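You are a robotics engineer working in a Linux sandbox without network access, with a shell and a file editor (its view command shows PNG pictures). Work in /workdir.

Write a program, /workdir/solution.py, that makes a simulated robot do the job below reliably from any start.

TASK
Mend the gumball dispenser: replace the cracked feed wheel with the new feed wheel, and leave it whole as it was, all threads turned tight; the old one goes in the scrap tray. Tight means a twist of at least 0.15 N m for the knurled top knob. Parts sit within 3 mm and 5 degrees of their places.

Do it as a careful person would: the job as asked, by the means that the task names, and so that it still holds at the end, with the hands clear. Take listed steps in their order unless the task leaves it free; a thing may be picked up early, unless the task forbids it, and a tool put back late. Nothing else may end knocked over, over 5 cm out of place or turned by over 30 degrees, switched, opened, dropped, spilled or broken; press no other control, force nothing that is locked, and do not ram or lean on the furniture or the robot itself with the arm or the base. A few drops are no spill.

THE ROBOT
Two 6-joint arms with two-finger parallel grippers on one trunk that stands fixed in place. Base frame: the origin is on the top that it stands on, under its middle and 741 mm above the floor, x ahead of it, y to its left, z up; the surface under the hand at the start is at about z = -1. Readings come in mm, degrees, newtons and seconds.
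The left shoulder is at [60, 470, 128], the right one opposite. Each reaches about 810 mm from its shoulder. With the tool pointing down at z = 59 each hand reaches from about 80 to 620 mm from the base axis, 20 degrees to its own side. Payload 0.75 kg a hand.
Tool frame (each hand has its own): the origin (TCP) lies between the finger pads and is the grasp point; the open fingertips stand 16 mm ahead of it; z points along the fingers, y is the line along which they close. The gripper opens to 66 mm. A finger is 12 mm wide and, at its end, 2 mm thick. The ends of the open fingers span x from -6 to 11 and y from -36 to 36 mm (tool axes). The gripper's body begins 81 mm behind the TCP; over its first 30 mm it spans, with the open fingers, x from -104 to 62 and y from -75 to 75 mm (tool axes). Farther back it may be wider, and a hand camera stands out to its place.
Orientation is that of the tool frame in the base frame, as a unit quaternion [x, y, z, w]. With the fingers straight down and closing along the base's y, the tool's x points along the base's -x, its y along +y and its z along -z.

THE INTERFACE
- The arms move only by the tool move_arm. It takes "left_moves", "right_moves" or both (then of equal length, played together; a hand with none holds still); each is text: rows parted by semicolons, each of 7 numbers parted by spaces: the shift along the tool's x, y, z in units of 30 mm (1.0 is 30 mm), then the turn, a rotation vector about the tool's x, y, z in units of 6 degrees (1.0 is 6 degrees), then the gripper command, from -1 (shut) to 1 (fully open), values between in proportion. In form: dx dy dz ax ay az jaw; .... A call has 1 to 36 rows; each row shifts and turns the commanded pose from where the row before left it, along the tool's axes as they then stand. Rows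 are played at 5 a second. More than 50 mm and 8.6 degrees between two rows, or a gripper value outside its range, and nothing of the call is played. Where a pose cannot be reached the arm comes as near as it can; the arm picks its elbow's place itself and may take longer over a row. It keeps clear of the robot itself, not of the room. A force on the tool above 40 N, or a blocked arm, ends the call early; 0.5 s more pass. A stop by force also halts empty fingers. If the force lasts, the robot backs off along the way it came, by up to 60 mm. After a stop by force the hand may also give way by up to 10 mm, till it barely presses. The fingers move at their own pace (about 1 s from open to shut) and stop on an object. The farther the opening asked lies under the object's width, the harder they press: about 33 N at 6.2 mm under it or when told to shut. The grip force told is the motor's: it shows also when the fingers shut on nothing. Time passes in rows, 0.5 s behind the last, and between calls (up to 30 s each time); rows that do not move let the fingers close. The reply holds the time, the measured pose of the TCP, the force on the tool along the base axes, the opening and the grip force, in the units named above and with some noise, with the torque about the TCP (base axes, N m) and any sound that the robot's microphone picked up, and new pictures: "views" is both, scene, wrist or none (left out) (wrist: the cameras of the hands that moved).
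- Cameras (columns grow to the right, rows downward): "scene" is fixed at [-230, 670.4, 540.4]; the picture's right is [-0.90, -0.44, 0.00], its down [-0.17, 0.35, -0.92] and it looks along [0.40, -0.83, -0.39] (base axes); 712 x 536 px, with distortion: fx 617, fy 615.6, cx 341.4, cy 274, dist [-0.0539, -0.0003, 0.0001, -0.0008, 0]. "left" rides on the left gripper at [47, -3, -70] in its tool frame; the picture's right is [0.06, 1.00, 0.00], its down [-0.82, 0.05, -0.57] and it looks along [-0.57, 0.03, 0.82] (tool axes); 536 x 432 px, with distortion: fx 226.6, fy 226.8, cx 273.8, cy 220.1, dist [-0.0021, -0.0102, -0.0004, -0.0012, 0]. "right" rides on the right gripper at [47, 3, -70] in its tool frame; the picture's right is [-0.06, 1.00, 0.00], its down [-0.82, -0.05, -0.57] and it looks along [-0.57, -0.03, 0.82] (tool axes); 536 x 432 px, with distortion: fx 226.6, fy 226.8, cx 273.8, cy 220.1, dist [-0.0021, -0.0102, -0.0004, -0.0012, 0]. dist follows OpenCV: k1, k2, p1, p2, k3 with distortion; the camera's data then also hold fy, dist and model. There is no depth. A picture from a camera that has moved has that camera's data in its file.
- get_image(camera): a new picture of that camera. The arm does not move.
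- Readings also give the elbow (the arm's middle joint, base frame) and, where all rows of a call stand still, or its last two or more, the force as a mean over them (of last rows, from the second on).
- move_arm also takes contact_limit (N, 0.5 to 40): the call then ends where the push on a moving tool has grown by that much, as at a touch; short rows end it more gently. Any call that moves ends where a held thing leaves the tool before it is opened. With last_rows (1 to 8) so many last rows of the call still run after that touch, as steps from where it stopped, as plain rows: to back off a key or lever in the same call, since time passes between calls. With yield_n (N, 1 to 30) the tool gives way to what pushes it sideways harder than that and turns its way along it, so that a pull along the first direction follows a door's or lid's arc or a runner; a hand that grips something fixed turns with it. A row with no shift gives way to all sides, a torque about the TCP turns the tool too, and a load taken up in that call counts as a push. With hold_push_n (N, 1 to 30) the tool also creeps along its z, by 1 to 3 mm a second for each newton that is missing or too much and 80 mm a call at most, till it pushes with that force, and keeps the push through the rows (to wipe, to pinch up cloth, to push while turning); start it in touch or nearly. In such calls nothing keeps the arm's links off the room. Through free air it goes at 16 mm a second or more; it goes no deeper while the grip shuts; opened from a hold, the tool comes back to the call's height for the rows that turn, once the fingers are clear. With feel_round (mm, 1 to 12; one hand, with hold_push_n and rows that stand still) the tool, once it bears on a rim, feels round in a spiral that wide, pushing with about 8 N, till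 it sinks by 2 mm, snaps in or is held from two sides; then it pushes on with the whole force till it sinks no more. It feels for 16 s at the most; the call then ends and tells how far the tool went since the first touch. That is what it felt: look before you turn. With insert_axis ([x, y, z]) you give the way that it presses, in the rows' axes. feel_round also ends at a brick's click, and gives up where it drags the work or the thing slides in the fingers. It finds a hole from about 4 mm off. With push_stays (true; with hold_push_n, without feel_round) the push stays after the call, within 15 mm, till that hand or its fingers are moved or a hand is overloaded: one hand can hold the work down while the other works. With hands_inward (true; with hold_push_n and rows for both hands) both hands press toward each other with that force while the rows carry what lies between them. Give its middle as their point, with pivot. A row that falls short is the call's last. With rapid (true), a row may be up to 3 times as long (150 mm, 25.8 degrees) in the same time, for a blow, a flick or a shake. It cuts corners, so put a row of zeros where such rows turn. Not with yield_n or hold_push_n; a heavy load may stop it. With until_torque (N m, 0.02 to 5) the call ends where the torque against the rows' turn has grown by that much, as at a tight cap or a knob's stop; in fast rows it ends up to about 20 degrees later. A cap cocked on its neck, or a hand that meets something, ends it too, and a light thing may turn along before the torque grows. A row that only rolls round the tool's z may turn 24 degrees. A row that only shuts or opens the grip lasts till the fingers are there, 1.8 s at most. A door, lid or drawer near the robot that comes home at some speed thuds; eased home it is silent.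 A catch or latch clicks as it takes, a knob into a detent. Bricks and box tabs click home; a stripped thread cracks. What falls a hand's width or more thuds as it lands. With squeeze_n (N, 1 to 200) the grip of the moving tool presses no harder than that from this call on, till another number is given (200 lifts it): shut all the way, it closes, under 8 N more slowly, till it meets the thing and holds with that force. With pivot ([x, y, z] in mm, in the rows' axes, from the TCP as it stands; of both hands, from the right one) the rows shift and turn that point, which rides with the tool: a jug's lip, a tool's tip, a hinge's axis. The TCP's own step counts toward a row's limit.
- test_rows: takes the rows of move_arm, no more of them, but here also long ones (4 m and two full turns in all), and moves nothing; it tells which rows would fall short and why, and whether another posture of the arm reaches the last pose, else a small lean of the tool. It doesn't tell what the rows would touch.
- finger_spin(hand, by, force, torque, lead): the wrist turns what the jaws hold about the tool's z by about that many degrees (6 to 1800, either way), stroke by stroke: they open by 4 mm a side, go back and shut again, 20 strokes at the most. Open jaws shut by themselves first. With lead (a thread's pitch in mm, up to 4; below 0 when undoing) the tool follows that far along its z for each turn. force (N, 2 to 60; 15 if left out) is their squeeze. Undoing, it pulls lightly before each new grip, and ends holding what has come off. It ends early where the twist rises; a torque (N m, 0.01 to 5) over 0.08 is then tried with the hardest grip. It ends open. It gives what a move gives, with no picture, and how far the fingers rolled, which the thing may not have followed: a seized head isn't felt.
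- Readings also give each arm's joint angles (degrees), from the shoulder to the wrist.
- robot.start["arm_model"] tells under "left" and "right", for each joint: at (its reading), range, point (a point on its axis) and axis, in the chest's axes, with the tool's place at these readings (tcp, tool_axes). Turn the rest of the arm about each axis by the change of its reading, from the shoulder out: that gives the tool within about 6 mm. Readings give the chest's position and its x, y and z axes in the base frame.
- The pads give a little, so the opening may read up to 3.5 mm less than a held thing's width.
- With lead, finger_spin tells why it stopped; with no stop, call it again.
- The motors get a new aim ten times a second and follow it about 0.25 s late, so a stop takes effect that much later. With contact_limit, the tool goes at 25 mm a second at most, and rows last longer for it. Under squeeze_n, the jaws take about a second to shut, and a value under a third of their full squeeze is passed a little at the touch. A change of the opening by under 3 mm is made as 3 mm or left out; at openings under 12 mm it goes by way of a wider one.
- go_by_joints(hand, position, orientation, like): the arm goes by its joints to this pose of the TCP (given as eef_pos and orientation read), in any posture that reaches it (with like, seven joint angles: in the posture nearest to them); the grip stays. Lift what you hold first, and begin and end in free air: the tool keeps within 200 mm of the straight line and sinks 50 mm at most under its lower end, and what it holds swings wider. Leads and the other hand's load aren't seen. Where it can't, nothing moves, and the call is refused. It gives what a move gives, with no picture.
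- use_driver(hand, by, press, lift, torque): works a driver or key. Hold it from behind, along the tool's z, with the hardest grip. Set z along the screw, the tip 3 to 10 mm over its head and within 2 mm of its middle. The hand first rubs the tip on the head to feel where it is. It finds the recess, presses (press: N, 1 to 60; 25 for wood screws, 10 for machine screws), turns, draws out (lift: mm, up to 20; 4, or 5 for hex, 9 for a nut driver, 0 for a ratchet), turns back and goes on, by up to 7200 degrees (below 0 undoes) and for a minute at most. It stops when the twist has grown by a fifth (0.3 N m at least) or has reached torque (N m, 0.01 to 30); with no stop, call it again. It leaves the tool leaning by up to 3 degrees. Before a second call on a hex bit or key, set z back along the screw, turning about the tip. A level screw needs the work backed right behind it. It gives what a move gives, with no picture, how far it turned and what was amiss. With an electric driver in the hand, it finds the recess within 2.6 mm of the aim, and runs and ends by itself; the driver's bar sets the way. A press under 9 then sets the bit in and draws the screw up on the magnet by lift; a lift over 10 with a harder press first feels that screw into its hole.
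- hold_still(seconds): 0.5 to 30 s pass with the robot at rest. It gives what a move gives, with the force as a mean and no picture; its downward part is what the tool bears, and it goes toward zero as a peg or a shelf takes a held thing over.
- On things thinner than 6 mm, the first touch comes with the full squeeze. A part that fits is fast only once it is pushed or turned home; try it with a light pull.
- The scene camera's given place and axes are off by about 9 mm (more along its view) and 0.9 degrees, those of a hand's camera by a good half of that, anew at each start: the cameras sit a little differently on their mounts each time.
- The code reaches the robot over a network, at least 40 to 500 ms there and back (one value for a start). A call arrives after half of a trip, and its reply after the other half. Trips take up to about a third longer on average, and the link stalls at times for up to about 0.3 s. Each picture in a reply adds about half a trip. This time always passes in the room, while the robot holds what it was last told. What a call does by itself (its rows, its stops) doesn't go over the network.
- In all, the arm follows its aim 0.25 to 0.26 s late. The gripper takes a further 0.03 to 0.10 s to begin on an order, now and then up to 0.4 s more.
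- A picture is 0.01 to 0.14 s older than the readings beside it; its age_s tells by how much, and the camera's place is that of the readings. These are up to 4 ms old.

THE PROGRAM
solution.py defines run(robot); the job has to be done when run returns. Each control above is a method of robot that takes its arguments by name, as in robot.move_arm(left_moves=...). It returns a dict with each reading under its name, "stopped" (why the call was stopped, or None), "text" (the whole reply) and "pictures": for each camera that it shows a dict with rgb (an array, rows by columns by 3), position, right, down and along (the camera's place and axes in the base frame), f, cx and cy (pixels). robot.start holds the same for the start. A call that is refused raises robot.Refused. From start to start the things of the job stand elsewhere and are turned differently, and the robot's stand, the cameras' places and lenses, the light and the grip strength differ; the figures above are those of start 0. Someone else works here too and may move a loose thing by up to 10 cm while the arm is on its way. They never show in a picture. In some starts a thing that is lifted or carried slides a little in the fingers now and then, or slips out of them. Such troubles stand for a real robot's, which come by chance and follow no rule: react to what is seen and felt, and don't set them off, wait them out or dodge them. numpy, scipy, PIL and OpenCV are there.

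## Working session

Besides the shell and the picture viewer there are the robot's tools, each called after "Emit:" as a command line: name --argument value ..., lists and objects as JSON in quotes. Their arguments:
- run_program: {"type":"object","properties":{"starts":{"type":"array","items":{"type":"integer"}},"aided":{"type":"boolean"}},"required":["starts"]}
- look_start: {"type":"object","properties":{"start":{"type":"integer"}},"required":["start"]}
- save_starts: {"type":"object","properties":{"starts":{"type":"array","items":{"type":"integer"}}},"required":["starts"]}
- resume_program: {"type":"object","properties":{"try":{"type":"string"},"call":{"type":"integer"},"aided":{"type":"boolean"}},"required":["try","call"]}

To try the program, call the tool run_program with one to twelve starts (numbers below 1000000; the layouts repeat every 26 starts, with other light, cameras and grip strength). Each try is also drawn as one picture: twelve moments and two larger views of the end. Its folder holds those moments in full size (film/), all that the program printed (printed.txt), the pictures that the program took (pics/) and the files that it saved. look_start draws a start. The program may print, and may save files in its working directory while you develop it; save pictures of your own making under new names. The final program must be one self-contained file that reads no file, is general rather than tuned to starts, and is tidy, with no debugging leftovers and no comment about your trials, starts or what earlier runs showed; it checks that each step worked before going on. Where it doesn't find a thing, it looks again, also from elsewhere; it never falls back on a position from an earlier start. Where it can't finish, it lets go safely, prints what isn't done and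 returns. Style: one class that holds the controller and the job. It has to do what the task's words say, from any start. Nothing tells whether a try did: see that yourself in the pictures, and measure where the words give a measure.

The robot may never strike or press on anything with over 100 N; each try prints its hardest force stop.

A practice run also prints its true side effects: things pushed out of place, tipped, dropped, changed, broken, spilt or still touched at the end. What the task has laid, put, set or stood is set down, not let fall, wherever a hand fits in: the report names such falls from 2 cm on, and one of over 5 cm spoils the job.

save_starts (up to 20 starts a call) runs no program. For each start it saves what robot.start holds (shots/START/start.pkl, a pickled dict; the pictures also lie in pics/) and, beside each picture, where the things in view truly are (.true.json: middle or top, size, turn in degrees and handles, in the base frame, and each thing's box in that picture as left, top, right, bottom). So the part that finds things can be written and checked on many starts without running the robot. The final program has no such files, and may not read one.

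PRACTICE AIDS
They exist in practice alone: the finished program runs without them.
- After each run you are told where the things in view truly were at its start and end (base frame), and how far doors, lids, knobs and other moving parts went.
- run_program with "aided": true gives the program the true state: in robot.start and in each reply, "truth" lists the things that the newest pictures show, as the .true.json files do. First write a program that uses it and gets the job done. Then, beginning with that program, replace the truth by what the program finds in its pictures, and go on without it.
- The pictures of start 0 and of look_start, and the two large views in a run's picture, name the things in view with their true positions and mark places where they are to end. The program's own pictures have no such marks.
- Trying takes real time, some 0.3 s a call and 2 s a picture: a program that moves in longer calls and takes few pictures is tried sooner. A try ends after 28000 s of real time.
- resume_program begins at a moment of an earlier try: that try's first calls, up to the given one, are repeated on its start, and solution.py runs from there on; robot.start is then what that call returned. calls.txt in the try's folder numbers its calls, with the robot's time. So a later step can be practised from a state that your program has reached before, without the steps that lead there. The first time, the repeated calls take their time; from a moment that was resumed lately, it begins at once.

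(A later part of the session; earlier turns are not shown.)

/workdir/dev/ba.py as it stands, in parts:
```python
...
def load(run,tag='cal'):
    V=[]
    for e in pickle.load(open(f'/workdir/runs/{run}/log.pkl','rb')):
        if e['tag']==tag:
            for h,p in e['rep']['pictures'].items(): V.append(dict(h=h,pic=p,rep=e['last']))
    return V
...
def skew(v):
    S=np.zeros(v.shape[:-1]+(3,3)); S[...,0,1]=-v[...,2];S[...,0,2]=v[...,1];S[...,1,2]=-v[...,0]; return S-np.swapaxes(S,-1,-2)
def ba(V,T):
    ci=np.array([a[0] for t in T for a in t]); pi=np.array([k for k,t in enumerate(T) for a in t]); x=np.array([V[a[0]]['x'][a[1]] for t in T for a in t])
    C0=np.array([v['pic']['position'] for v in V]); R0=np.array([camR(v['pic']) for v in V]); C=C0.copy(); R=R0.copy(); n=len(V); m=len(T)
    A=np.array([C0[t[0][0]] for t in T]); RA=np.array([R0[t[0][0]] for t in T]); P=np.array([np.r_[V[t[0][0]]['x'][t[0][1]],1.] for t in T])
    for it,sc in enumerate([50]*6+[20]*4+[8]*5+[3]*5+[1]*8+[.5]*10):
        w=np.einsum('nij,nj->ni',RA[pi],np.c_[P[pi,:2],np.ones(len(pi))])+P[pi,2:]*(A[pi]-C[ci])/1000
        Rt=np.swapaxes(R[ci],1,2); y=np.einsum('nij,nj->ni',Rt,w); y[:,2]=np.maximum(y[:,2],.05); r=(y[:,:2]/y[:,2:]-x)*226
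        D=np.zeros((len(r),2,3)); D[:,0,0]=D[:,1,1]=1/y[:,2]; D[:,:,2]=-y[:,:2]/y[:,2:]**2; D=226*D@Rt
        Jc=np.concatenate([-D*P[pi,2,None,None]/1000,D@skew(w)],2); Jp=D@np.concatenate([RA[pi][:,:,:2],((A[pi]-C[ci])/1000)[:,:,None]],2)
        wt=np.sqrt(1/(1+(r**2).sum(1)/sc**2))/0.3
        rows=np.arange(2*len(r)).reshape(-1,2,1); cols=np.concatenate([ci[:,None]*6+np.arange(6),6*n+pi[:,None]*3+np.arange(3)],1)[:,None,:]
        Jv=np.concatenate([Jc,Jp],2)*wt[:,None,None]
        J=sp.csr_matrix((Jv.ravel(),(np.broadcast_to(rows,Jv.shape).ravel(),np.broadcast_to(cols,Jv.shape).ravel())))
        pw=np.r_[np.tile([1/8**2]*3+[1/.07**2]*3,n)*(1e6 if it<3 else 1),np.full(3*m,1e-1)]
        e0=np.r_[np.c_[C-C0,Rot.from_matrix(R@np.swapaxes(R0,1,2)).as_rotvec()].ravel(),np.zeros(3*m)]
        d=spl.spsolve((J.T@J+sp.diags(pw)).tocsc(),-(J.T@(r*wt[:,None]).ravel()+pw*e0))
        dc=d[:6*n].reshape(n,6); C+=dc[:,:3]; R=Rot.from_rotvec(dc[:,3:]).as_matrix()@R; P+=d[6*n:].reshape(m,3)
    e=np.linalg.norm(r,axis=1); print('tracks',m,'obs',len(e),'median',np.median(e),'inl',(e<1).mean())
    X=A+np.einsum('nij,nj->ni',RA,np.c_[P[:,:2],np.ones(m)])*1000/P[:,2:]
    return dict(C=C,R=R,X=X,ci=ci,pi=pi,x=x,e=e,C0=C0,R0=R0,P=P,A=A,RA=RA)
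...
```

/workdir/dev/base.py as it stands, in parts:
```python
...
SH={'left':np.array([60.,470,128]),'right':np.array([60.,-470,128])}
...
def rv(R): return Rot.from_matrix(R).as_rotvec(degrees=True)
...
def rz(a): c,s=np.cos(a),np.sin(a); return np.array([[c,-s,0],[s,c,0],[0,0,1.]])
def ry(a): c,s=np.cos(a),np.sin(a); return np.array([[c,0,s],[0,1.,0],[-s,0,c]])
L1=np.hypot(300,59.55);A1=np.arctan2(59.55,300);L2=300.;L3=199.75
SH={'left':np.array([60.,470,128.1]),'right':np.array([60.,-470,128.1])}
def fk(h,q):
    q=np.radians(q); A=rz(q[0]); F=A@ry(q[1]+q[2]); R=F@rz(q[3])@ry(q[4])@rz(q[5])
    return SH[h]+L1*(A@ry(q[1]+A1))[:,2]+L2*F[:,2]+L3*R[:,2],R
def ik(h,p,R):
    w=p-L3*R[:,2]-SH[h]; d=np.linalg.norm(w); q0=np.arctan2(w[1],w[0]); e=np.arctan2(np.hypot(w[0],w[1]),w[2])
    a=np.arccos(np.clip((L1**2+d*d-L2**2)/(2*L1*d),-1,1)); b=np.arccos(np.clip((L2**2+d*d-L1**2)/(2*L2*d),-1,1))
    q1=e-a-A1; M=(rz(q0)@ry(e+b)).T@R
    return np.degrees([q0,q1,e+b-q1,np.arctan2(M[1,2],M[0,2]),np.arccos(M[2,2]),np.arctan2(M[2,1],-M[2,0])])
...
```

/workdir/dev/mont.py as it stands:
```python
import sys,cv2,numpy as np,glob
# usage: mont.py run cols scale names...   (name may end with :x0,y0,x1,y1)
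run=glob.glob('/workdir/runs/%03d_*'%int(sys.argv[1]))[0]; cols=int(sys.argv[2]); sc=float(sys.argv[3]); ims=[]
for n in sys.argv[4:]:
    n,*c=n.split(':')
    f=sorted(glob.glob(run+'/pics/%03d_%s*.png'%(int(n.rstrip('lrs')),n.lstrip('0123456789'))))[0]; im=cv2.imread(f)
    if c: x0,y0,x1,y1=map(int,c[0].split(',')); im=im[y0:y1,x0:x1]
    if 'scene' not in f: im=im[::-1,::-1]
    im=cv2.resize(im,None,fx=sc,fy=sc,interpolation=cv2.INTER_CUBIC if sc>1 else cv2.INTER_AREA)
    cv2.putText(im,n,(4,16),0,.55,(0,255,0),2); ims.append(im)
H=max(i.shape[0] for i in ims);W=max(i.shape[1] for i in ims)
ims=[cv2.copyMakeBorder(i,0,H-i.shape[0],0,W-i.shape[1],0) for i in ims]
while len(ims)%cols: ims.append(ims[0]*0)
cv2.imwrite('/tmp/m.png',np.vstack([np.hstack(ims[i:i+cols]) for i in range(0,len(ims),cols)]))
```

```bash
cd /workdir && python3 dev/ba.py 005_start6 | head -1; cat > dev/fitk.py <<'E'
exec(open('/workdir/dev/ba.py').read().split("if __name__")[0])
from scipy.optimize import least_squares
def chain(h,q):
    q=np.radians(q); A=rz(q[0]); U=A@ry(q[1]+A1); F=A@ry(q[1]+q[2]); W=F@rz(q[3]); R=W@ry(q[4])@rz(q[5])
    s=SH[h]; e=s+L1*U[:,2]; w=e+L2*F[:,2]; p=w+L3*R[:,2]
    return [s,s,e,w,w,p],[A[:,2],A[:,1],A[:,1],F[:,2],W[:,1],R[:,2]],p,R
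def grav(h,q):
    P,Ax,p,R=chain(h,q); s,e,w=P[1],P[2],P[3]
    M=[(1,.79,s+(e-s)*.68),(2,.32,e+(w-e)*.35),(2,.41,e+(w-e)*.84),(4,.115,w+R[:,2]*47),(5,.42,w+R[:,2]*94-R[:,0]*34),(5,.17,w+R[:,2]*145-R[:,0]*10)]
    return np.array([sum(np.cross(c-P[j],[0,0,-9.81e-3*m])@Ax[j] for k,m,c in M if k>=j) for j in range(6)])
for run in sys.argv[1:]:
    V,S=pickle.load(open(f'/tmp/ba_{run}.pkl','rb'))
    n=np.array([(S['e'][S['ci']==i]<1).sum() for i in range(len(V))])
    for v,C0,R0 in zip(V,S['C0'],S['R0']):
        h=v['h']; p,R=np.array(v['rep'][h+'_eef_pos']),Rot.from_quat(v['rep'][h+'_orientation']).as_matrix()
        v['m']=np.r_[R.T@(C0-p),rv(R.T@R0)]
    M={h:np.mean([v['m'] for v in V if v['h']==h],0) for h in SH}; print(M,np.std([v['m'] for v in V if v['h']=='left'],0))
    for v,C0,R0 in zip(V,S['C0'],S['R0']):
        h=v['h']; R=R0@Rot.from_rotvec(M[h][3:],degrees=True).as_matrix().T; v['q']=ik(h,C0-R@M[h][:3],R); v['g']=grav(h,v['q'])
    def res(x,mode,raw=False):
        G=Rot.from_rotvec(x[3:6],degrees=True).as_matrix(); out=[]
        for i,v in enumerate(V):
            h=v['h']; y=x[7:31] if h=='left' else x[31:55]
            p,R=fk(h,v['q']+y[:6]+y[12:18]*v['g']+y[18:24]*np.tanh(v['g']/.05))
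            C=p+R@(M[h][:3]+y[6:9]); Rc=R@Rot.from_rotvec(y[9:12],degrees=True).as_matrix()@Rot.from_rotvec(M[h][3:],degrees=True).as_matrix()
            out.append(np.r_[(1+x[6]/100)*G@S['C'][i]+x[:3]-C,rv(Rc.T@G@S['R'][i])])
        out=np.array(out)
        if raw: return out
        pr=np.r_[[5]*6,[4]*3,[.5]*3,[1 if mode>0 else 1e-4]*6,[1 if mode>1 else 1e-4]*6]
        return np.r_[(out/[.7,.7,.7,.07,.07,.07]*np.minimum(1,n/100)[:,None]**.5*(n>15)[:,None]).ravel(),x[7:]/np.tile(pr,2)]
    for mode in range(3):
        s=least_squares(res,np.zeros(55),args=(mode,),loss='soft_l1',max_nfev=15); x=s.x; r=res(x,mode,True)
        print('mode',mode,'cost',s.cost,'rms',np.sqrt((r[n>40]**2).mean(0)),'gauge',x[:7]); 
        for y in (x[7:31],x[31:]): print('   ',y[:6],y[6:12],y[12:18],y[18:])
    print(r[n>80][:14])
E
python3 dev/fitk.py 005_start0 005_start6
```

```text
tracks 2524 obs 12081 median 0.2226269931213671 inl 0.8883370581905471
{'left': array([ 47.03,  -3.76, -70.07, -28.02, -26.49,  83.64]), 'right': array([ 48.94,   1.91, -70.1 , -26.88, -28.53,  90.29])} [0.16 0.19 0.16 0.05 0.05 0.05]
mode 0 cost 650.19314870567 rms [4.32 3.37 6.81 0.29 0.3  0.25] gauge [ 3.03  1.08 -0.89  2.04  1.68  1.93 -1.05]
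    [-0.2   1.59 -0.71 -2.11  0.14 -0.23] [ 0.8  -1.92  0.33  0.65 -0.02  1.  ] [ 0. -0. -0.  0. -0. -0.] [-0. -0. -0.  0. -0. -0.]
    [-6.34  1.26 -1.2   1.46  3.07  1.12] [-1.15  1.21  0.13 -1.36  0.24 -0.23] [-0.  0. -0.  0. -0. -0.] [-0. -0. -0.  0. -0. -0.]
mode 1 cost 1149.4371631276185 rms [7.88 3.8  8.01 0.24 0.64 0.57] gauge [ 0.13  0.16 -0.27  1.67 -0.01  1.62 -0.83]
    [-1.09  0.3  -0.02 -0.96 -0.    0.12] [ 0.03 -0.27  0.06 -0.05 -0.06  0.32] [-0.    0.07 -0.05  0.02 -0.08 -0.  ] [-0.  0. -0. -0.  0. -0.]
    [-3.47  0.03  0.06  0.21  1.7   1.82] [-0.11 -0.1  -0.18  0.4   1.28  1.88] [-0.   -0.02 -0.05 -0.11  0.36 -0.  ] [ 0. -0. -0. -0.  0. -0.]
mode 2 cost 892.4674068464346 rms [4.58 3.72 7.22 0.44 0.61 0.43] gauge [ 0.56  0.34 -0.29  1.53  0.74  1.42 -0.58]
    [-1.5   0.43 -0.01 -1.52  0.11 -0.1 ] [ 0.17 -0.6   0.15  0.05 -0.25  0.36] [ 0.    0.   -0.04  0.01 -0.31 -0.  ] [-0.    0.42 -0.01  0.14 -0.12 -0.  ]
    [-4.46 -0.04  0.02  0.41  1.79  1.64] [-0.08 -0.   -0.22 -0.22  1.21  1.58] [-0.    0.08 -0.28 -0.15 -0.04 -0.  ] [-0.   -0.04  0.02 -0.56  1.07 -0.02]
[[-2.33  2.32  3.53  0.35  0.95  0.62]
 [ 1.46  2.77  1.21  0.21  0.8   0.62]
 [ 2.8   0.82 -0.79  0.08  0.89  0.59]
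 [ 4.57 -0.76  0.48  0.8   0.39 -0.01]
 [ 1.09  1.06 -0.04  0.17  0.27  0.08]
 [-0.4   1.75  1.87  0.29 -0.26 -0.43]
 [-0.21  1.82  1.62  0.26 -0.28 -0.41]
 [-0.51  1.57  1.77  0.26 -0.27 -0.42]
 [ 0.07  1.07  1.02  0.26 -0.34 -0.62]
 [-0.36  1.75  1.69  0.23 -0.29 -0.46]
 [-0.98  2.35  2.37  0.24 -0.21 -0.26]
 [-0.52  1.67  1.99  0.26 -0.26 -0.42]
 [-5.21  0.37  2.22  0.28  0.38 -0.02]
 [-1.01  9.59 12.95  0.01 -0.32 -0.59]]
{'left': array([ 46.96,  -3.73, -70.01, -28.11, -26.48,  83.62]), 'right': array([ 48.93,   1.95, -70.03, -26.85, -28.51,  90.2 ])} [0.15 0.12 0.11 0.04 0.06 0.04]
mode 0 cost 1098.7199494393149 rms [ 4.8   6.06 11.9   0.4   0.56  0.39] gauge [ 0.21 -0.4   0.77  0.43 -1.61  2.33 -0.03]
    [-1.79 -2.02 -0.32  0.3  -2.31  0.53] [ 0.46  0.09 -0.05  0.93 -1.59  0.34] [-0. -0.  0.  0. -0.  0.] [-0. -0.  0.  0. -0.  0.]
    [ 2.1  -1.08 -1.48 -2.62 -3.15 -0.09] [ 0.32  0.48  0.44 -1.18 -2.25 -0.38] [-0. -0. -0.  0. -0. -0.] [-0. -0. -0.  0.  0. -0.]
mode 1 cost 1176.0027088702072 rms [ 5.3   6.93 10.96  0.5   0.6   0.41] gauge [ 0.03 -0.17  0.66  0.07 -1.33  2.18  0.69]
    [-1.15 -0.68 -0.12 -0.2  -1.98  0.86] [ 0.21  0.17  0.04  1.34 -1.91  0.67] [-0.   -0.36  0.02 -0.04 -0.6   0.  ] [-0. -0. -0.  0. -0.  0.]
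    [ 1.59 -0.22 -0.33 -1.82 -2.51 -0.53] [ 0.28  0.24  0.31 -0.98 -2.11 -0.68] [-0.   -0.13 -0.38  0.11 -0.73  0.  ] [-0.  0. -0.  0. -0. -0.]
mode 2 cost 1016.3589976092958 rms [ 4.42  5.69 10.7   0.49  0.4   0.33] gauge [ 1.08 -0.28  1.13 -0.24 -2.04  2.61 -0.65]
    [-1.89 -1.18 -0.23  0.34 -1.8   0.24] [ 0.42 -0.59 -0.02  0.64 -1.55  0.48] [ 0.   -0.21  0.46 -0.44 -0.53  0.  ] [ 0.   -1.08 -0.19  0.3  -1.6   0.07]
    [ 2.43  0.1  -1.08 -2.32 -2.41 -0.3 ] [ 0.48  1.11  0.67 -0.44 -1.88 -0.91] [-0.   -0.11 -0.13 -0.24 -0.3   0.  ] [ 0.    0.1  -0.99  1.27 -0.22  0.  ]
[[ -6.85 -20.2    0.55  -0.21  -0.69   0.19]
 [ -2.73  -6.45  12.2    0.03  -0.65   0.27]
 [  1.16   6.58  15.7    0.21  -0.65   0.24]
 [  0.01   1.82   4.69   0.13  -0.39  -0.07]
 [ -0.37   0.27  -0.24   0.01  -0.04   0.01]
 [ -0.67  -0.43   0.04   0.01  -0.04  -0.05]
 [ -0.22   0.18  -0.17   0.03  -0.03  -0.05]
 [ -0.51   0.32  -0.76   0.01   0.05   0.4 ]
 [ -0.3    0.13  -0.44   0.02  -0.01  -0.02]
 [ -0.19  -0.12  -0.18  -0.02  -0.1   -0.56]
 [ -0.27   0.01  -0.27   0.02  -0.03  -0.02]
 [ -1.38   0.41  -1.25  -1.43  -0.45  -0.36]
 [ -0.    -0.71 -12.5   -0.07  -0.12  -0.2 ]
 [  0.76   3.94 -21.53  -0.01   0.1   -0.09]]
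```

```bash
cd /workdir && cat > dev/fitk2.py <<'E'
exec(open('/workdir/dev/fitk.py').read().split("for run in")[0])
for run in sys.argv[1:]:
    V,S=pickle.load(open(f'/tmp/ba_{run}.pkl','rb'))
    for v,C0,R0 in zip(V,S['C0'],S['R0']):
        h=v['h']; p,R=np.array(v['rep'][h+'_eef_pos']),Rot.from_quat(v['rep'][h+'_orientation']).as_matrix()
        v['m']=np.r_[R.T@(C0-p),rv(R.T@R0)]
    M={h:np.mean([v['m'] for v in V if v['h']==h],0) for h in SH}
    for v,C0,R0 in zip(V,S['C0'],S['R0']):
        h=v['h']; R=R0@Rot.from_rotvec(M[h][3:],degrees=True).as_matrix().T; v['q']=ik(h,C0-R@M[h][:3],R); v['g']=grav(h,v['q'])
    NP=30
    def cams(x):
        C=[];RR=[]
        for v in V:
            h=v['h']; y=x[:NP] if h=='left' else x[NP:2*NP]
            p,R=fk(h,v['q']+y[:6]+y[12:18]*v['g']+y[18:24]*np.tanh(v['g']/.05))
            G=Rot.from_rotvec(y[27:30],degrees=True).as_matrix(); p=SH[h]+G@(p-SH[h])+y[24:27]; R=G@R
            C.append(p+R@(M[h][:3]+y[6:9])); RR.append(R@Rot.from_rotvec(y[9:12],degrees=True).as_matrix()@Rot.from_rotvec(M[h][3:],degrees=True).as_matrix())
        return np.array(C),np.array(RR)
    ok=S['e']<1.5; ci,pi,xx=S['ci'][ok],S['pi'][ok],S['x'][ok]; A,RA=S['A'],S['RA']; m=len(A); n=len(V)
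    z=1e-4
    for name,pr,fr in [('off',[5]*6+[4]*3+[.5]*3+[z]*18,z),('off+mount',[5]*6+[14]*3+[5]*3+[z]*18,z),('off+mount+grav',[5]*6+[14]*3+[5]*3+[2]*6+[z]*12,z),('all',[5]*6+[14]*3+[5]*3+[2]*6+[1]*6+[10]*3+[2]*3,z),('free',[5]*6+[14]*3+[5]*3+[2]*6+[z]*12,1)]:
        x=np.zeros(2*NP); P=S['P'].copy(); dev=np.zeros((n,6))
        for it,sc in enumerate([30]*3+[10]*3+[3]*4+[1]*4+[.5]*4):
            C,R=cams(x); Jk=np.zeros((6*n,2*NP))
            for k in range(NP):
                if pr[k]<1e-3: continue
                y=x.copy(); y[[k,k+NP]]+=1e-3; C2,R2=cams(y); d=np.c_[C2-C,Rot.from_matrix(R2@np.swapaxes(R,1,2)).as_rotvec()]*1e3
                isl=np.array([v['h']=='left' for v in V])[:,None]; Jk[:,k]=(d*isl).ravel(); Jk[:,k+NP]=(d*~isl).ravel()
            C=C+dev[:,:3]; R=Rot.from_rotvec(dev[:,3:]).as_matrix()@R
            w=np.einsum('nij,nj->ni',RA[pi],np.c_[P[pi,:2],np.ones(len(pi))])+P[pi,2:]*(A[pi]-C[ci])/1000
            Rt=np.swapaxes(R[ci],1,2); y=np.einsum('nij,nj->ni',Rt,w); y[:,2]=np.maximum(y[:,2],.05); r=(y[:,:2]/y[:,2:]-xx)*226
            D=np.zeros((len(r),2,3)); D[:,0,0]=D[:,1,1]=1/y[:,2]; D[:,:,2]=-y[:,:2]/y[:,2:]**2; D=226*D@Rt
            Jc=np.concatenate([-D*P[pi,2,None,None]/1000,D@skew(w)],2); Jp=D@np.concatenate([RA[pi][:,:,:2],((A[pi]-C[ci])/1000)[:,:,None]],2)
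            wt=np.sqrt(1/(1+(r**2).sum(1)/sc**2))/0.3
            rows=np.arange(2*len(r)).reshape(-1,2,1); cols=np.concatenate([ci[:,None]*6+np.arange(6),6*n+pi[:,None]*3+np.arange(3)],1)[:,None,:]
            Jv=np.concatenate([Jc,Jp],2)*wt[:,None,None]
            J=sp.csr_matrix((Jv.ravel(),(np.broadcast_to(rows,Jv.shape).ravel(),np.broadcast_to(cols,Jv.shape).ravel())),shape=(2*len(r),6*n+3*m))
            J=sp.hstack([J[:,:6*n]@sp.csr_matrix(Jk),J]).tocsr()
            pw=np.r_[1/np.tile(pr,2)**2,np.tile([1/2**2]*3+[1/.005**2]*3,n)/fr**2,np.full(3*m,1e-1)]
            H=(J.T@J+sp.diags(pw)).tocsc(); g=-(J.T@(r*wt[:,None]).ravel()+pw*np.r_[x,dev.ravel(),np.zeros(3*m)]); k=2*NP+6*n
            Hp=H[k:,k:].tobsr((3,3)); Hp.data=np.linalg.inv(Hp.data); Bm=H[:k,k:]; Sc=(H[:k,:k]-Bm@Hp@Bm.T).toarray()
            d=np.linalg.solve(Sc,g[:k]-Bm@(Hp@g[k:])); x+=d[:2*NP]; dev+=d[2*NP:].reshape(n,6); P+=(Hp@(g[k:]-Bm.T@d)).reshape(m,3)
        e=np.linalg.norm(r,axis=1); sd=np.sqrt(np.diag(np.linalg.inv(Sc)))
        print(run,name,'cost',np.log1p(e**2/.25).sum().round(1),'med',np.median(e).round(3))
        for y in (x[:NP],x[NP:],sd[:NP]): print('   ',y[:6],y[6:12],y[12:18],*((y[18:24],y[24:]) if name=='all' else ()))
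    print((dev*[1,1,1,57.3,57.3,57.3])[:16])
E
python3 dev/fitk2.py 005_start0 005_start6
```

```text
005_start0 off cost 4358.4 med 0.227
    [ 0.17 -0.22  0.28 -0.49  0.64  1.48] [ 9.26  2.55 -1.35 -0.03  0.47 -0.03] [0. 0. 0. 0. 0. 0.]
    [ 0.43  0.04 -0.46 -0.98  2.48  0.4 ] [-4.84 -2.11  5.55 -0.2  -0.17  0.03] [0. 0. 0. 0. 0. 0.]
    [0.02 0.05 0.04 0.01 0.03 0.49] [0.13 0.51 0.15 0.01 0.02 0.49] [0. 0. 0. 0. 0. 0.]
005_start0 off+mount cost 4358.4 med 0.227
    [ 0.17 -0.22  0.28 -0.49  0.64  0.93] [ 9.28  3.1  -1.35 -0.03  0.47  0.53] [0. 0. 0. 0. 0. 0.]
    [ 0.43  0.04 -0.46 -0.98  2.48  0.12] [-4.85 -1.9   5.55 -0.2  -0.17  0.31] [0. 0. 0. 0. 0. 0.]
    [0.02 0.05 0.04 0.01 0.03 3.43] [0.13 3.38 0.16 0.02 0.02 3.43] [0. 0. 0. 0. 0. 0.]
005_start0 off+mount+grav cost 4348.0 med 0.226
    [ 0.15 -0.1   0.23 -0.49  0.63  0.93] [ 9.6   3.03 -1.73 -0.04  0.47  0.53] [ 0.   -0.01 -0.01 -0.23 -0.09 -1.2 ]
    [ 0.22 -0.1  -0.47 -0.98  2.47  0.12] [-4.93 -1.92  5.62 -0.2  -0.16  0.31] [ 0.    0.01  0.02 -0.02  0.01  0.48]
    [0.03 0.08 0.1  0.01 0.04 3.43] [0.15 3.39 0.25 0.02 0.02 3.43] [2.   0.   0.02 0.05 0.05 1.79]
005_start0 all cost 4459.2 med 0.228
    [ 1.16  0.15  0.2  -0.49  0.56  0.94] [ 9.31  3.15 -1.51 -0.04  0.46  0.53] [ 0.   -0.01  0.   -0.21 -0.06 -0.08] [ 0.    0.01  0.01  0.03  0.02 -0.46] [  0.64 -40.41  13.26  -0.93   1.7    0.19]
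    [-6.51 -0.14 -0.7  -1.01  2.36  0.1 ] [-5.12 -1.86  6.13 -0.2  -0.17  0.28] [ 0.    0.01  0.1  -0.11 -0.09  0.01] [ 0.   -0.01 -0.03  0.02  0.07  0.05] [-8.77 15.77  7.37 -5.6  -2.67 -1.04]
    [1.93 0.99 0.99 0.01 0.04 3.43] [0.16 3.38 0.26 0.02 0.02 3.43] [2.   0.   0.02 0.08 0.05 1.99] [1.   0.98 0.98 0.01 0.01 0.22] [8.37 3.65 7.85 0.47 1.1  1.86]
005_start0 free cost 4011.9 med 0.208
    [-0.23  1.53 -1.23 -0.26  1.5   1.13] [ 9.54  7.42 -3.58 -0.41  0.21  0.27] [ 0.   -0.12 -0.12 -1.59 -0.21 -0.05]
    [-5.3   3.49 -6.6  -0.68  2.77  0.35] [-8.07 -1.67  4.82 -0.29  0.27  0.5 ] [ 0.   -0.11  0.93 -0.49 -1.32 -0.14]
    [0.2  0.49 0.91 0.15 0.32 3.43] [1.41 3.7  1.56 0.14 0.27 3.43] [2.   0.04 0.22 0.77 0.43 2.  ]
[[-0.34  1.03 -3.35  0.16 -0.07 -0.08]
 [-0.12  1.29 -0.32 -0.17 -0.1  -0.12]
 [ 0.5   0.67  2.12 -0.24 -0.04 -0.09]
 [ 0.38  1.95  2.86 -0.39 -0.02 -0.06]
 [ 1.71  0.51  0.73 -0.08  0.19 -0.11]
 [ 0.61 -1.13  0.71  0.03 -0.1  -0.07]
 [ 0.82 -0.79 -0.77  0.04 -0.13 -0.12]
 [ 0.83 -0.83 -1.01  0.06 -0.14 -0.13]
 [ 0.71 -0.98 -0.91  0.07 -0.14 -0.12]
 [ 0.2  -0.65 -1.34  0.09 -0.14 -0.1 ]
 [ 0.77 -0.76 -0.94  0.09 -0.15 -0.12]
 [ 1.21 -0.83 -0.64  0.08 -0.14 -0.13]
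 [ 0.73 -0.89 -0.72  0.07 -0.13 -0.11]
 [-4.47  2.09 -0.83  0.1   0.04 -0.01]
 [ 4.48 -0.21  0.09 -0.02 -0.1  -0.13]
 [ 0.63  0.02 -0.37  0.19  0.04 -0.03]]
005_start6 off cost 4451.9 med 0.219
    [-24.38   0.17   0.49   2.13  -2.11   1.39] [-5.21  3.5  -1.72 -0.44  0.35 -0.03] [0. 0. 0. 0. 0. 0.]
    [23.66 -0.04 -0.11 -2.82 -1.51 -0.45] [-5.95 -0.    3.82 -0.56  0.92 -0.01] [0. 0. 0. 0. 0. 0.]
    [0.36 0.06 0.04 0.01 0.03 0.5 ] [0.14 0.39 0.16 0.01 0.02 0.5 ] [0. 0. 0. 0. 0. 0.]
005_start6 off+mount cost 4451.8 med 0.219
    [-24.39   0.18   0.49   2.13  -2.11   0.87] [-5.23  3.89 -1.73 -0.44  0.35  0.5 ] [0. 0. 0. 0. 0. 0.]
    [23.67 -0.04 -0.11 -2.82 -1.51 -0.23] [-5.95 -0.17  3.82 -0.55  0.92 -0.23] [0. 0. 0. 0. 0. 0.]
    [0.36 0.06 0.04 0.01 0.03 3.48] [0.14 2.54 0.16 0.02 0.02 3.48] [0. 0. 0. 0. 0. 0.]
005_start6 off+mount+grav cost 4436.1 med 0.218
    [-24.44   0.07   0.25   2.13  -2.02   0.87] [-5.2   3.88 -2.29 -0.44  0.37  0.5 ] [ 0.    0.    0.04 -0.16 -0.15  2.15]
    [23.74 -0.26 -0.13 -2.82 -1.47 -0.24] [-5.71 -0.25  2.95 -0.56  0.96 -0.23] [ 0.    0.    0.   -0.39 -0.21  1.35]
    [0.35 0.09 0.08 0.01 0.04 3.48] [0.14 2.54 0.23 0.02 0.03 3.48] [2.   0.   0.01 0.07 0.04 1.77]
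005_start6 all cost 4425.0 med 0.217
    [-8.93 -0.41  0.17  2.13 -1.96  0.86] [-5.09  3.83 -2.64 -0.44  0.41  0.5 ] [ 0.    0.01  0.06 -0.33 -0.22  0.15] [ 0.   -0.02  0.01 -0.02 -0.01  0.76] [  0.59 -19.22   2.29  -1.31   5.2   -1.43]
    [ 8.7   0.06 -0.21 -2.81 -1.39 -0.22] [-5.81 -0.17  2.86 -0.55  0.93 -0.23] [ 0.    0.    0.01 -0.37 -0.21  0.08] [ 0.    0.   -0.01  0.04 -0.03  0.34] [ 0.76 20.34 -3.41 -0.49 -4.99  1.4 ]
    [2.17 0.99 0.98 0.01 0.05 3.48] [0.15 2.54 0.24 0.02 0.03 3.48] [2.   0.   0.02 0.08 0.04 1.99] [1.   0.98 0.98 0.01 0.02 0.21] [9.06 4.49 8.71 1.08 1.54 1.87]
005_start6 free cost 4584.7 med 0.232
    [-19.63  -0.27  -0.65   2.19  -2.09   0.97] [-6.25  4.88 -3.19 -0.44  0.31  0.51] [ 0.   -0.03  0.16 -0.92 -0.34  0.02]
    [18.26  0.31 -1.38 -2.79 -1.15 -0.3 ] [-7.1   0.06  1.07 -0.62  0.85 -0.34] [ 0.   -0.07  0.06 -0.85 -0.4   0.21]
    [0.71 0.61 0.87 0.15 0.33 3.48] [1.37 2.97 1.63 0.16 0.26 3.48] [2.   0.04 0.21 0.79 0.44 2.  ]
[[-0.28 -0.22 -0.3   0.1  -0.16 -0.04]
 [ 0.08  0.69  0.36 -0.05 -0.09 -0.06]
 [-0.03  1.24  1.23 -0.17 -0.09 -0.04]
 [-0.27  0.9   0.51 -0.09  0.14  0.02]
 [ 0.77  0.22  1.81 -0.09 -0.22 -0.06]
 [-0.23  0.05  0.34 -0.08 -0.11  0.01]
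 [ 0.12 -0.18 -0.15  0.03  0.02  0.03]
 [ 0.03 -0.29 -0.35  0.03 -0.01  0.05]
 [ 0.32 -0.13  0.03  0.01 -0.01  0.04]
 [-0.04 -0.2  -0.45  0.05  0.    0.04]
 [ 0.2  -0.24 -0.19  0.02 -0.01  0.06]
 [ 0.4  -0.4  -0.05  0.   -0.02  0.08]
 [ 0.28 -0.34 -0.03  0.02 -0.    0.05]
 [-0.18  1.4  -1.03  0.04 -0.1  -0.03]
 [ 0.36  0.15 -0.63 -0.02 -0.08  0.08]
 [ 0.22  0.28 -0.13  0.04 -0.04  0.  ]]
```

```bash
cd /workdir
python3 - <<'E'
import pickle,cv2,numpy as np
rows=[]
for run in ('005_start0','005_start6'):
    L=[e for e in pickle.load(open(f'/workdir/runs/{run}/log.pkl','rb')) if e['tag']=='cal']
    r=[]
    for h in ('left','right'):
        g=np.array([e['rep']['pictures'][h]['rgb'] for e in L if h in e['rep']['pictures']]).astype(float)
        m=(g.mean(0)/255)**.6*255
        r.append(cv2.resize(m[130:300,140:420].astype(np.uint8),None,fx=3,fy=3,interpolation=cv2.INTER_CUBIC))
    rows.append(np.hstack(r))
cv2.imwrite('/tmp/m.png',np.vstack(rows)[:,:,::-1])
print({(round(pickle.load(open(f'/workdir/shots/{i}/start.pkl','rb'))['pictures'][h]['cx'],1),h) for i in range(40) for h in ('left','right')})
E
```

```text
{(273.8, 'left'), (273.8, 'right')}
```

View /tmp/m.png

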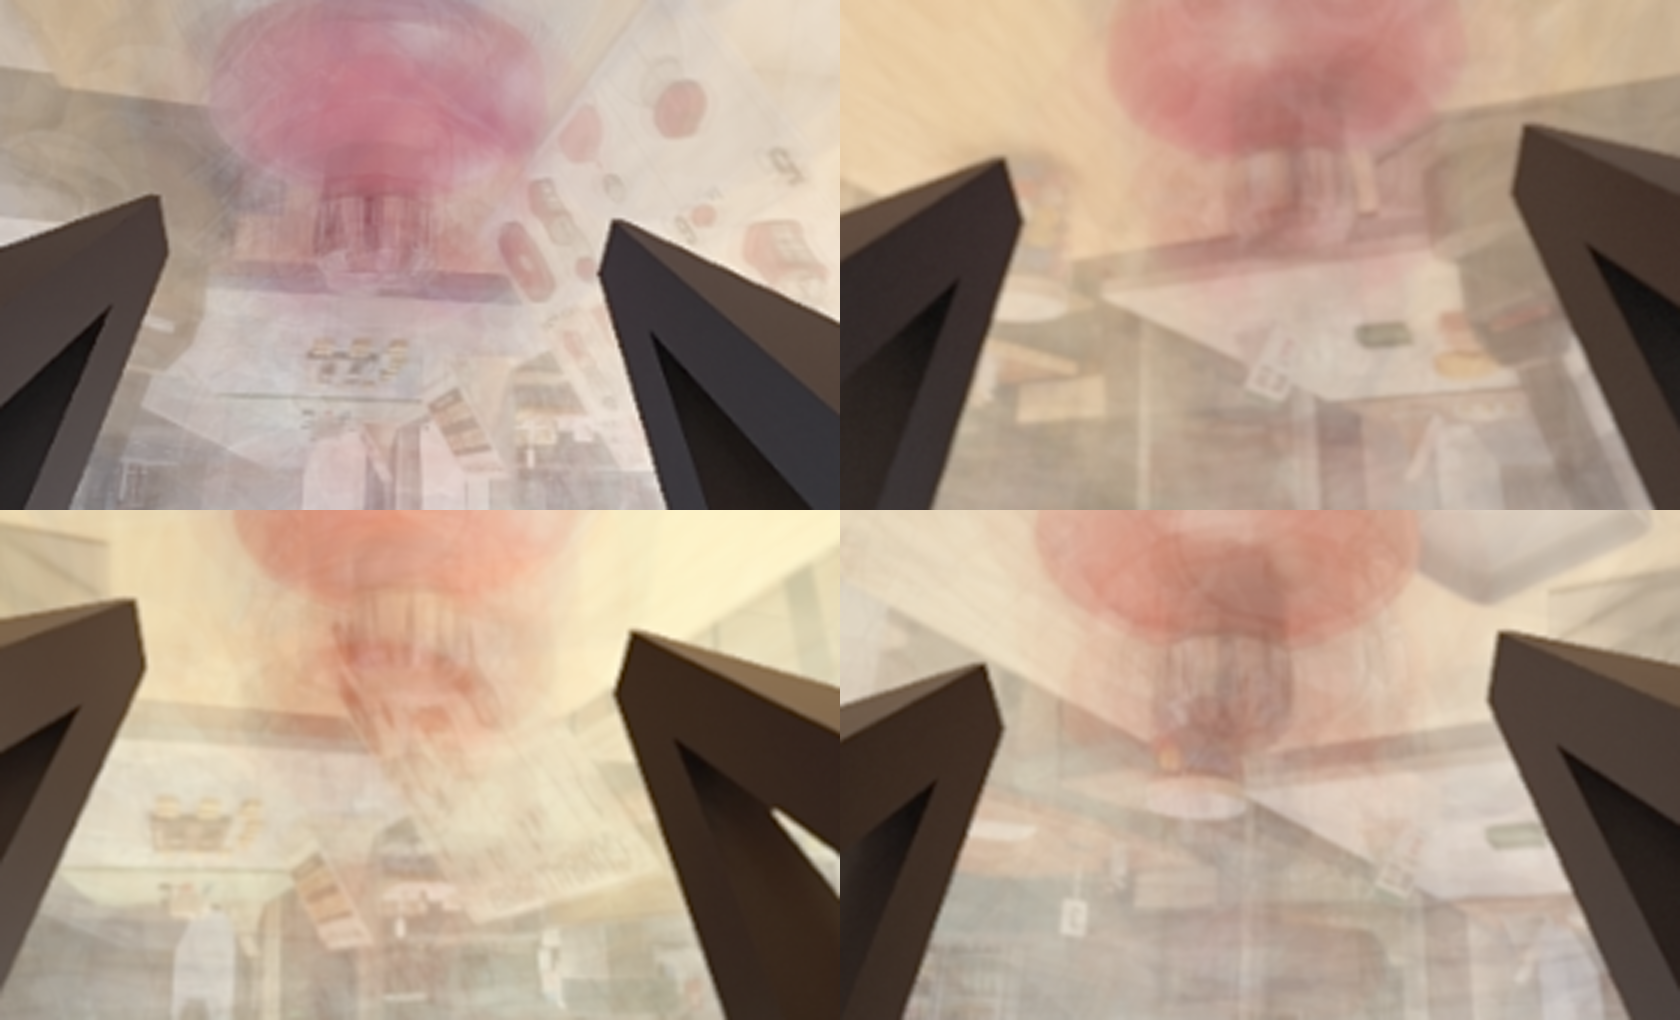

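```bash
cd /workdir && mkdir -p src && cat > src/1kin.py <<'E'
"""Mend the gumball dispenser: take it apart, swap the feed wheel, and build it up again.

Lengths are in mm, angles in degrees, and places in the robot's base frame.
"""
import itertools
from types import SimpleNamespace

import cv2
import numpy as np
from scipy import ndimage
from scipy.spatial.transform import Rotation

# ---------------------------------------------------------------------------------- kinematics

HANDS = ("left", "right")
SIDE = {"left": 1, "right": -1}
SHOULDER = {hand: np.array([60.0, 470.0 * SIDE[hand], 128.1]) for hand in HANDS}
UPPER_ARM, UPPER_ARM_CRANK, FOREARM, WRIST_TO_TCP = 305.85, 11.227, 300.0, 199.75
JOINT_LOW = np.array([-170, -70, 17, -100, 14, -168])
JOINT_HIGH = np.array([170, 66, 160, 100, 123, 168])
DEAD_BAND = np.array([0.08, 0.82, 0.33, 0.13, 0.12, 0.08])  # how far friction keeps a joint behind
UP = np.array([0.0, 0.0, 1.0])


def turn(vector):
    """Rotation matrix of a rotation vector."""
    return cv2.Rodrigues(np.radians(np.asarray(vector, float)))[0]


def turn_vector(matrix):
    return Rotation.from_matrix(matrix).as_rotvec(degrees=True)


def about_y(angle):
    return turn([0, angle, 0])


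def about_z(angle):
    return turn([0, 0, angle])


def unit(vector):
    return vector / np.linalg.norm(vector, axis=-1, keepdims=True)


def wrap(angle, period=360):
    return (angle + period / 2) % period - period / 2


def bearing(vector):
    return np.degrees(np.arctan2(vector[1], vector[0]))


def heading(azimuth):
    return about_z(azimuth)[:, 0]


def apart(a, b):
    """Level distance between places."""
    return np.linalg.norm(np.asarray(a)[..., :2] - np.asarray(b)[..., :2], axis=-1)


def tool_axes(azimuth, tilt, roll=0):
    """Axes of a tool that points down, then is raised by `tilt` toward `azimuth`."""
    return about_z(azimuth) @ about_y(180 - tilt) @ about_z(roll)


def arm_points(hand, q):
    """Elbow, wrist, TCP and tool axes at the joint angles q."""
    waist = about_z(q[0])
    forearm = waist @ about_y(q[1] + q[2])
    axes = forearm @ about_z(q[3]) @ about_y(q[4]) @ about_z(q[5])
    elbow = SHOULDER[hand] + UPPER_ARM * (waist @ about_y(q[1] + UPPER_ARM_CRANK))[:, 2]
    wrist = elbow + FOREARM * forearm[:, 2]
    return elbow, wrist, wrist + WRIST_TO_TCP * axes[:, 2], axes


def forward(hand, q):
    return arm_points(hand, q)[2:]


def inverse(hand, place, axes):
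    """Joint angles for a tool pose; beyond reach, those of the stretched arm."""
    wrist = place - WRIST_TO_TCP * axes[:, 2] - SHOULDER[hand]
    span = np.linalg.norm(wrist)
    slope = np.degrees(np.arccos(wrist[2] / span))
    lift, bend = (np.degrees(np.arccos(np.clip((a * a + span * span - b * b) / (2 * a * span), -1, 1)))
                  for a, b in ((UPPER_ARM, FOREARM), (FOREARM, UPPER_ARM)))
    waist, shoulder = bearing(wrist), slope - lift - UPPER_ARM_CRANK
    rest = (about_z(waist) @ about_y(slope + bend)).T @ axes
    return np.array([waist, shoulder, slope + bend - shoulder, bearing(rest[:, 2]),
                     np.degrees(np.arccos(np.clip(rest[2, 2], -1, 1))), bearing([-rest[2, 0], rest[2, 1]])])


def joint_margin(q):
    return min((q - JOINT_LOW).min(), (JOINT_HIGH - q).min())


def slopes(function, x, step=1e-3):
    """A vector function's value and its Jacobian."""
    value = function(x)
    return value, np.stack([(function(x + step * e) - value) / step for e in np.eye(len(x))], axis=1)


def read_pose(reading, hand):
    return np.array(reading[hand + "_eef_pos"]), Rotation.from_quat(reading[hand + "_orientation"]).as_matrix()


def read_joints(reading, hand):
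    """The motors' angles, sharpened with the finer reading of the TCP's place."""
    mirror = -SIDE[hand]
    q = np.delete(reading[hand + "_joint angles"], 2) * [mirror, 1, 1, mirror, 1, mirror]
    place, jacobian = slopes(lambda angles: forward(hand, angles)[0], q)
    miss = np.array(reading[hand + "_eef_pos"]) - place
    return q + jacobian.T @ np.linalg.solve(jacobian @ jacobian.T + 12 * np.eye(3), miss)

E
cat > src/2cal.py <<'E'

# ------------------------------------------------------------------- cameras and self-calibration

FINGER_CORNER = np.array([-5.0, 33.0, 16.0])  # inner corner of an open fingertip, tool frame
CALIBRATION_SPREAD = np.array([0.01, 0.3, 0.4, 3, 3, 3, 6, 6, 6, 0.6, 0.6, 0.6])


def project(picture, camera, points):
    """Pixels of points, seen by a camera given as (place, axes)."""
    local = (points - camera[0]) @ camera[1]
    depth = np.maximum(local[..., 2], 1e-3)
    x, y = (np.clip(local[..., i] / depth, -1.45, 1.45) for i in (0, 1))
    k1, k2, p1, p2, k3 = picture["dist"]
    r2 = x * x + y * y
    gain = 1 + r2 * (k1 + r2 * (k2 + r2 * k3))
    return np.stack([picture["cx"] + picture["f"] * (x * gain + 2 * p1 * x * y + p2 * (r2 + 2 * x * x)),
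                     picture["cy"] + picture["fy"] * (y * gain + p1 * (r2 + 2 * y * y) + 2 * p2 * x * y)], -1)


def sight_lines(picture, pixels):
    """Unit directions of pixels in the camera's axes."""
    lens = np.array([[picture["f"], 0, picture["cx"]], [0, picture["fy"], picture["cy"]], [0, 0, 1]])
    flat = cv2.undistortPoints(np.asarray(pixels, float).reshape(-1, 1, 2), lens, np.asarray(picture["dist"], float))
    return unit(np.c_[flat[:, 0], np.ones(len(flat))])


def sample(image, pixels):
    """Interpolated values of an image; zero outside it."""
    flat = pixels.reshape(-1, 2).astype(np.float32)
    padded = np.resize(flat, (len(flat) // 1000 + 1, 1000, 2))
    values = cv2.remap(image, padded, None, cv2.INTER_LINEAR)
    return values.reshape(-1, *image.shape[2:])[:len(flat)].reshape(pixels.shape[:-1] + image.shape[2:])


def told_camera(picture):
    axes = np.c_[picture["right"], picture["down"], picture["along"]]
    return np.asarray(picture["position"], float), Rotation.from_matrix(axes).as_matrix()


def camera_mount(nominal, calibration):
    return nominal[0] + calibration[6:9], turn(calibration[9:]) @ nominal[1]


def hand_camera(hand, q, nominal, calibration):
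    place, axes = forward(hand, q + calibration[:6])
    shift, mount = camera_mount(nominal, calibration)
    return place + axes @ shift, axes @ mount


def find_fingers(pictures):
    """The open fingers stay dark in all pictures: their mask and the pixels of their tip corners."""
    grey = np.array([p["rgb"].mean(axis=2) for p in pictures], np.float32)
    bright = np.sort(grey, axis=0)[len(grey) // 2:].mean(axis=0)
    rows, columns = bright.shape
    middle = bright[rows // 3:2 * rows // 3, columns // 5:4 * columns // 5]
    dark = ndimage.binary_opening(bright < np.mean(np.percentile(middle, [8, 70])) - 8, iterations=2)
    labels = ndimage.label(dark)[0]
    mask, corners = np.zeros(dark.shape, bool), []
    for inward, half in ((1, labels[rows // 2:, :columns // 2]), (-1, labels[rows // 2:, columns // 2:])):
        finger = labels == np.bincount(half[half > 0]).argmax()
        mask |= finger
        top = np.flatnonzero(finger[:, columns // 5:4 * columns // 5].any(axis=1))[0]
        lines = []
        for span in (top + np.arange(3, 14), top + np.arange(27, 70)):
            edge = []
            for row in span:
                last = np.flatnonzero(finger[row])[::inward][-1]
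                strip = bright[row, last + inward * np.arange(-3, 6)]
                share = np.clip((strip[-2:].mean() - strip) / (strip[-2:].mean() - strip[:2].min()), 0, 1)
                edge.append(last + inward * (share.sum() - 3.5))
            lines.append(np.polyfit(span, edge, 1))
        row = np.roots(lines[0] - lines[1])[0]
        corners.append([np.polyval(lines[0], row), row])
    return ndimage.binary_dilation(ndimage.binary_fill_holes(mask), iterations=4), np.array(corners)


def match_features(pictures, fingers):
    """Features that two pictures share: the pictures' numbers and the two sight lines."""
    sift = cv2.SIFT_create(1800, contrastThreshold=0.012, enable_precise_upscale=True)
    free = (~ndimage.binary_dilation(fingers, iterations=4)).astype(np.uint8)
    lines, marks = [], []
    for picture in pictures:
        keys, mark = sift.detectAndCompute(cv2.cvtColor(picture["rgb"], cv2.COLOR_RGB2GRAY), free)
        lines.append(sight_lines(picture, [key.pt for key in keys]))
        marks.append(np.sqrt(mark / mark.sum(axis=1, keepdims=True)))
    found = []
    for i, j in itertools.combinations(range(len(pictures)), 2):
        unlike = 1 - marks[i] @ marks[j].T
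        best, two = unlike.argmin(axis=1), np.partition(unlike, 1, axis=1)
        sure = np.flatnonzero(two[:, 0] < 0.55 * two[:, 1])
        if len(sure) >= 12:
            found.append((np.full(len(sure), i), np.full(len(sure), j), lines[i][sure], lines[j][best[sure]]))
    return [np.concatenate(column) for column in zip(*found)]


def calibrate(hand, views, nominal, fingers, corners):
    """Joint offsets and camera mount errors that make the sight lines of shared features meet.

    Also gives the number of features that agree with them.
    """
    first, second, lines_a, lines_b = match_features([v.picture for v in views], fingers)
    tips = FINGER_CORNER * [[1, -1, 1], [1, 1, 1]]
    picture = views[0].picture

    def misses(calibration):
        places, axes = map(np.array, zip(*(hand_camera(hand, v.q, nominal, calibration) for v in views)))
        a, b = np.einsum("nij,nj->ni", axes[first], lines_a), np.einsum("nij,nj->ni", axes[second], lines_b)
        base = places[second] - places[first]
        across_a, across_b = np.cross(base, a), np.cross(base, b)
        gap = (across_a * b).sum(axis=1) / np.sqrt((across_a ** 2 + across_b ** 2).sum(axis=1) + 1)
        tip_miss = project(picture, camera_mount(nominal, calibration), tips) - corners
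        return np.r_[gap * picture["f"], tip_miss.ravel() * 5, calibration / CALIBRATION_SPREAD]

    calibration, count = np.zeros(12), len(first)
    for scale in (16, 8, 8, 4, 4, 2, 2, 1, 1, 0.6, 0.6, 0.5, 0.5, 0.5, 0.5, 0.5):
        miss, jacobian = slopes(misses, calibration)
        weight = np.ones(len(miss))
        weight[:count] = 0.7 / scale / (1 + (miss[:count] / (1.5 * scale)) ** 2)
        calibration -= np.linalg.lstsq(jacobian * weight[:, None], miss * weight, rcond=None)[0]
    return calibration, int((np.abs(miss[:count]) < 0.5).sum())

E
cat > dev/t_cal.py <<'E'
import pickle,time
for f in ('1kin','2cal'): exec(open(f'/workdir/src/{f}.py').read())
np.set_printoptions(precision=2, suppress=True, linewidth=160)
for run in ('005_start0','005_start6'):
    L=[e for e in pickle.load(open(f'/workdir/runs/{run}/log.pkl','rb')) if e['tag']=='cal']
    for h in HANDS:
        V=[SimpleNamespace(picture=e['rep']['pictures'][h],q=read_joints(e['rep'],h)) for e in L if h in e['rep']['pictures']]
        ms=[]
        for v in V:
            p,R=forward(h,v.q); C,Rc=told_camera(v.picture); ms.append(np.r_[R.T@(C-p),turn_vector(R.T@Rc)])
        m=np.mean(ms,0); nom=(m[:3],turn(m[3:])); print(run,h,m,np.std(ms,0))
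        fm,co=find_fingers([v.picture for v in V]); print(co.ravel(), find_fingers([v.picture for v in V[::3]])[1].ravel())
        src=open('/workdir/src/2cal.py').read(); g=dict(globals()); exec(src.replace('ravel() * 5','ravel() * 0'),g)
        t=time.time(); c,n=g['calibrate'](h,V,nom,fm,co); print('  notips',c,n,time.time()-t)
        C,Rc=camera_mount(nom,c); d=sight_lines(V[0].picture,co)@Rc.T
        s=66/(d[1,1]/d[1,2]-d[0,1]/d[0,2]); print('  tips',(C+d/d[:,2:]*s).ravel())
        for sub in (V,V[::2],V[1::2]): print('  ',*calibrate(h,sub,nom,fm,co))
E
python3 dev/t_cal.py
```

```text
005_start0 left [ 47.05  -3.76 -70.03 -28.05 -26.51  83.6 ] [0.12 0.15 0.15 0.02 0.03 0.05]
[196.05 213.9  338.68 221.17] [196.12 213.66 338.68 221.28]
  notips [ 0.    0.16  0.36 -0.51  0.56  1.4   9.33  2.6  -1.17 -0.09  0.49  0.03] 13482 3.059128522872925
  tips [ -2.16 -33.18  15.65  -2.33  32.82  15.65]
   [ 0.    0.35  0.35 -0.51  0.51  1.5   6.93  2.62 -1.81 -0.07  0.69 -0.12] 13390
   [-0.    0.47  0.5  -0.59  0.35  1.47  6.43  2.44 -1.2  -0.17  0.68 -0.16] 4142
   [-0.    0.01  0.45 -0.53  0.58  1.43  6.49  2.74 -1.43 -0.03  0.74 -0.09] 2071
005_start0 right [ 48.97   1.95 -70.04 -26.9  -28.58  90.32] [0.12 0.14 0.12 0.03 0.04 0.04]
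[200.91 203.42 362.98 194.13] [200.89 203.39 363.78 189.4 ]
  notips [ 0.   -0.03 -0.43 -0.95  2.4   0.32 -4.81 -2.54  5.46 -0.22 -0.14  0.03] 12055 3.9712941646575928
  tips [ -2.15 -33.15  15.63  -2.08  32.85  15.63]
   [ 0.   -0.02 -0.26 -0.93  2.22  0.32 -7.63 -2.33  5.07 -0.21  0.11  0.1 ] 11908
   [-0.   -0.04  0.01 -0.97  1.98  0.26 -7.81 -2.39  5.52 -0.26  0.02  0.08] 3610
   [ 0.   -0.12 -0.08 -0.89  2.2   0.4  -8.11 -2.21  5.37 -0.15  0.23  0.13] 1792
005_start6 left [ 46.98  -3.76 -69.96 -28.15 -26.5   83.55] [0.13 0.11 0.11 0.03 0.02 0.04]
[188.58 182.49 344.09 191.5 ] [188.56 182.52 344.07 191.45]
  notips [-0.    0.23  0.38  2.1  -2.07  1.28 -5.28  3.11 -1.79 -0.48  0.39  0.03] 16080 3.764385223388672
  tips [ -1.48 -32.88  15.14  -1.97  33.12  15.14]
   [ 0.    0.3   0.39  2.07 -2.15  1.66 -8.01  2.74 -2.19 -0.48  0.49 -0.37] 15865
   [ 0.   -0.08  0.31  2.06 -2.17  1.65 -8.37  2.93 -1.41 -0.38  0.43 -0.33] 4496
   [ 0.    0.17  0.81  2.03 -2.27  1.68 -8.75  2.81 -1.33 -0.42  0.6  -0.36] 2565
005_start6 right [ 48.94   1.98 -70.   -26.87 -28.54  90.22] [0.14 0.13 0.13 0.03 0.04 0.03]
[194.52 202.19 354.88 192.94] [194.57 202.08 354.9  192.91]
  notips [-0.    0.02 -0.1  -2.84 -1.5  -0.38 -6.5   0.15  3.75 -0.55  0.9  -0.02] 13292 4.230320692062378
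  tips [ -2.19 -32.74  15.92  -2.13  33.26  15.92]
   [-0.    0.24 -0.15 -2.82 -1.56 -0.42 -9.19 -0.04  3.13 -0.56  1.09  0.05] 13123
   [-0.   -0.1  -0.15 -2.82 -1.47 -0.33 -9.2  -0.02  3.78 -0.53  0.85  0.05] 4074
   [-0.    0.41  0.04 -2.82 -1.65 -0.35 -9.65 -0.09  3.44 -0.54  1.2   0.02] 2061
```

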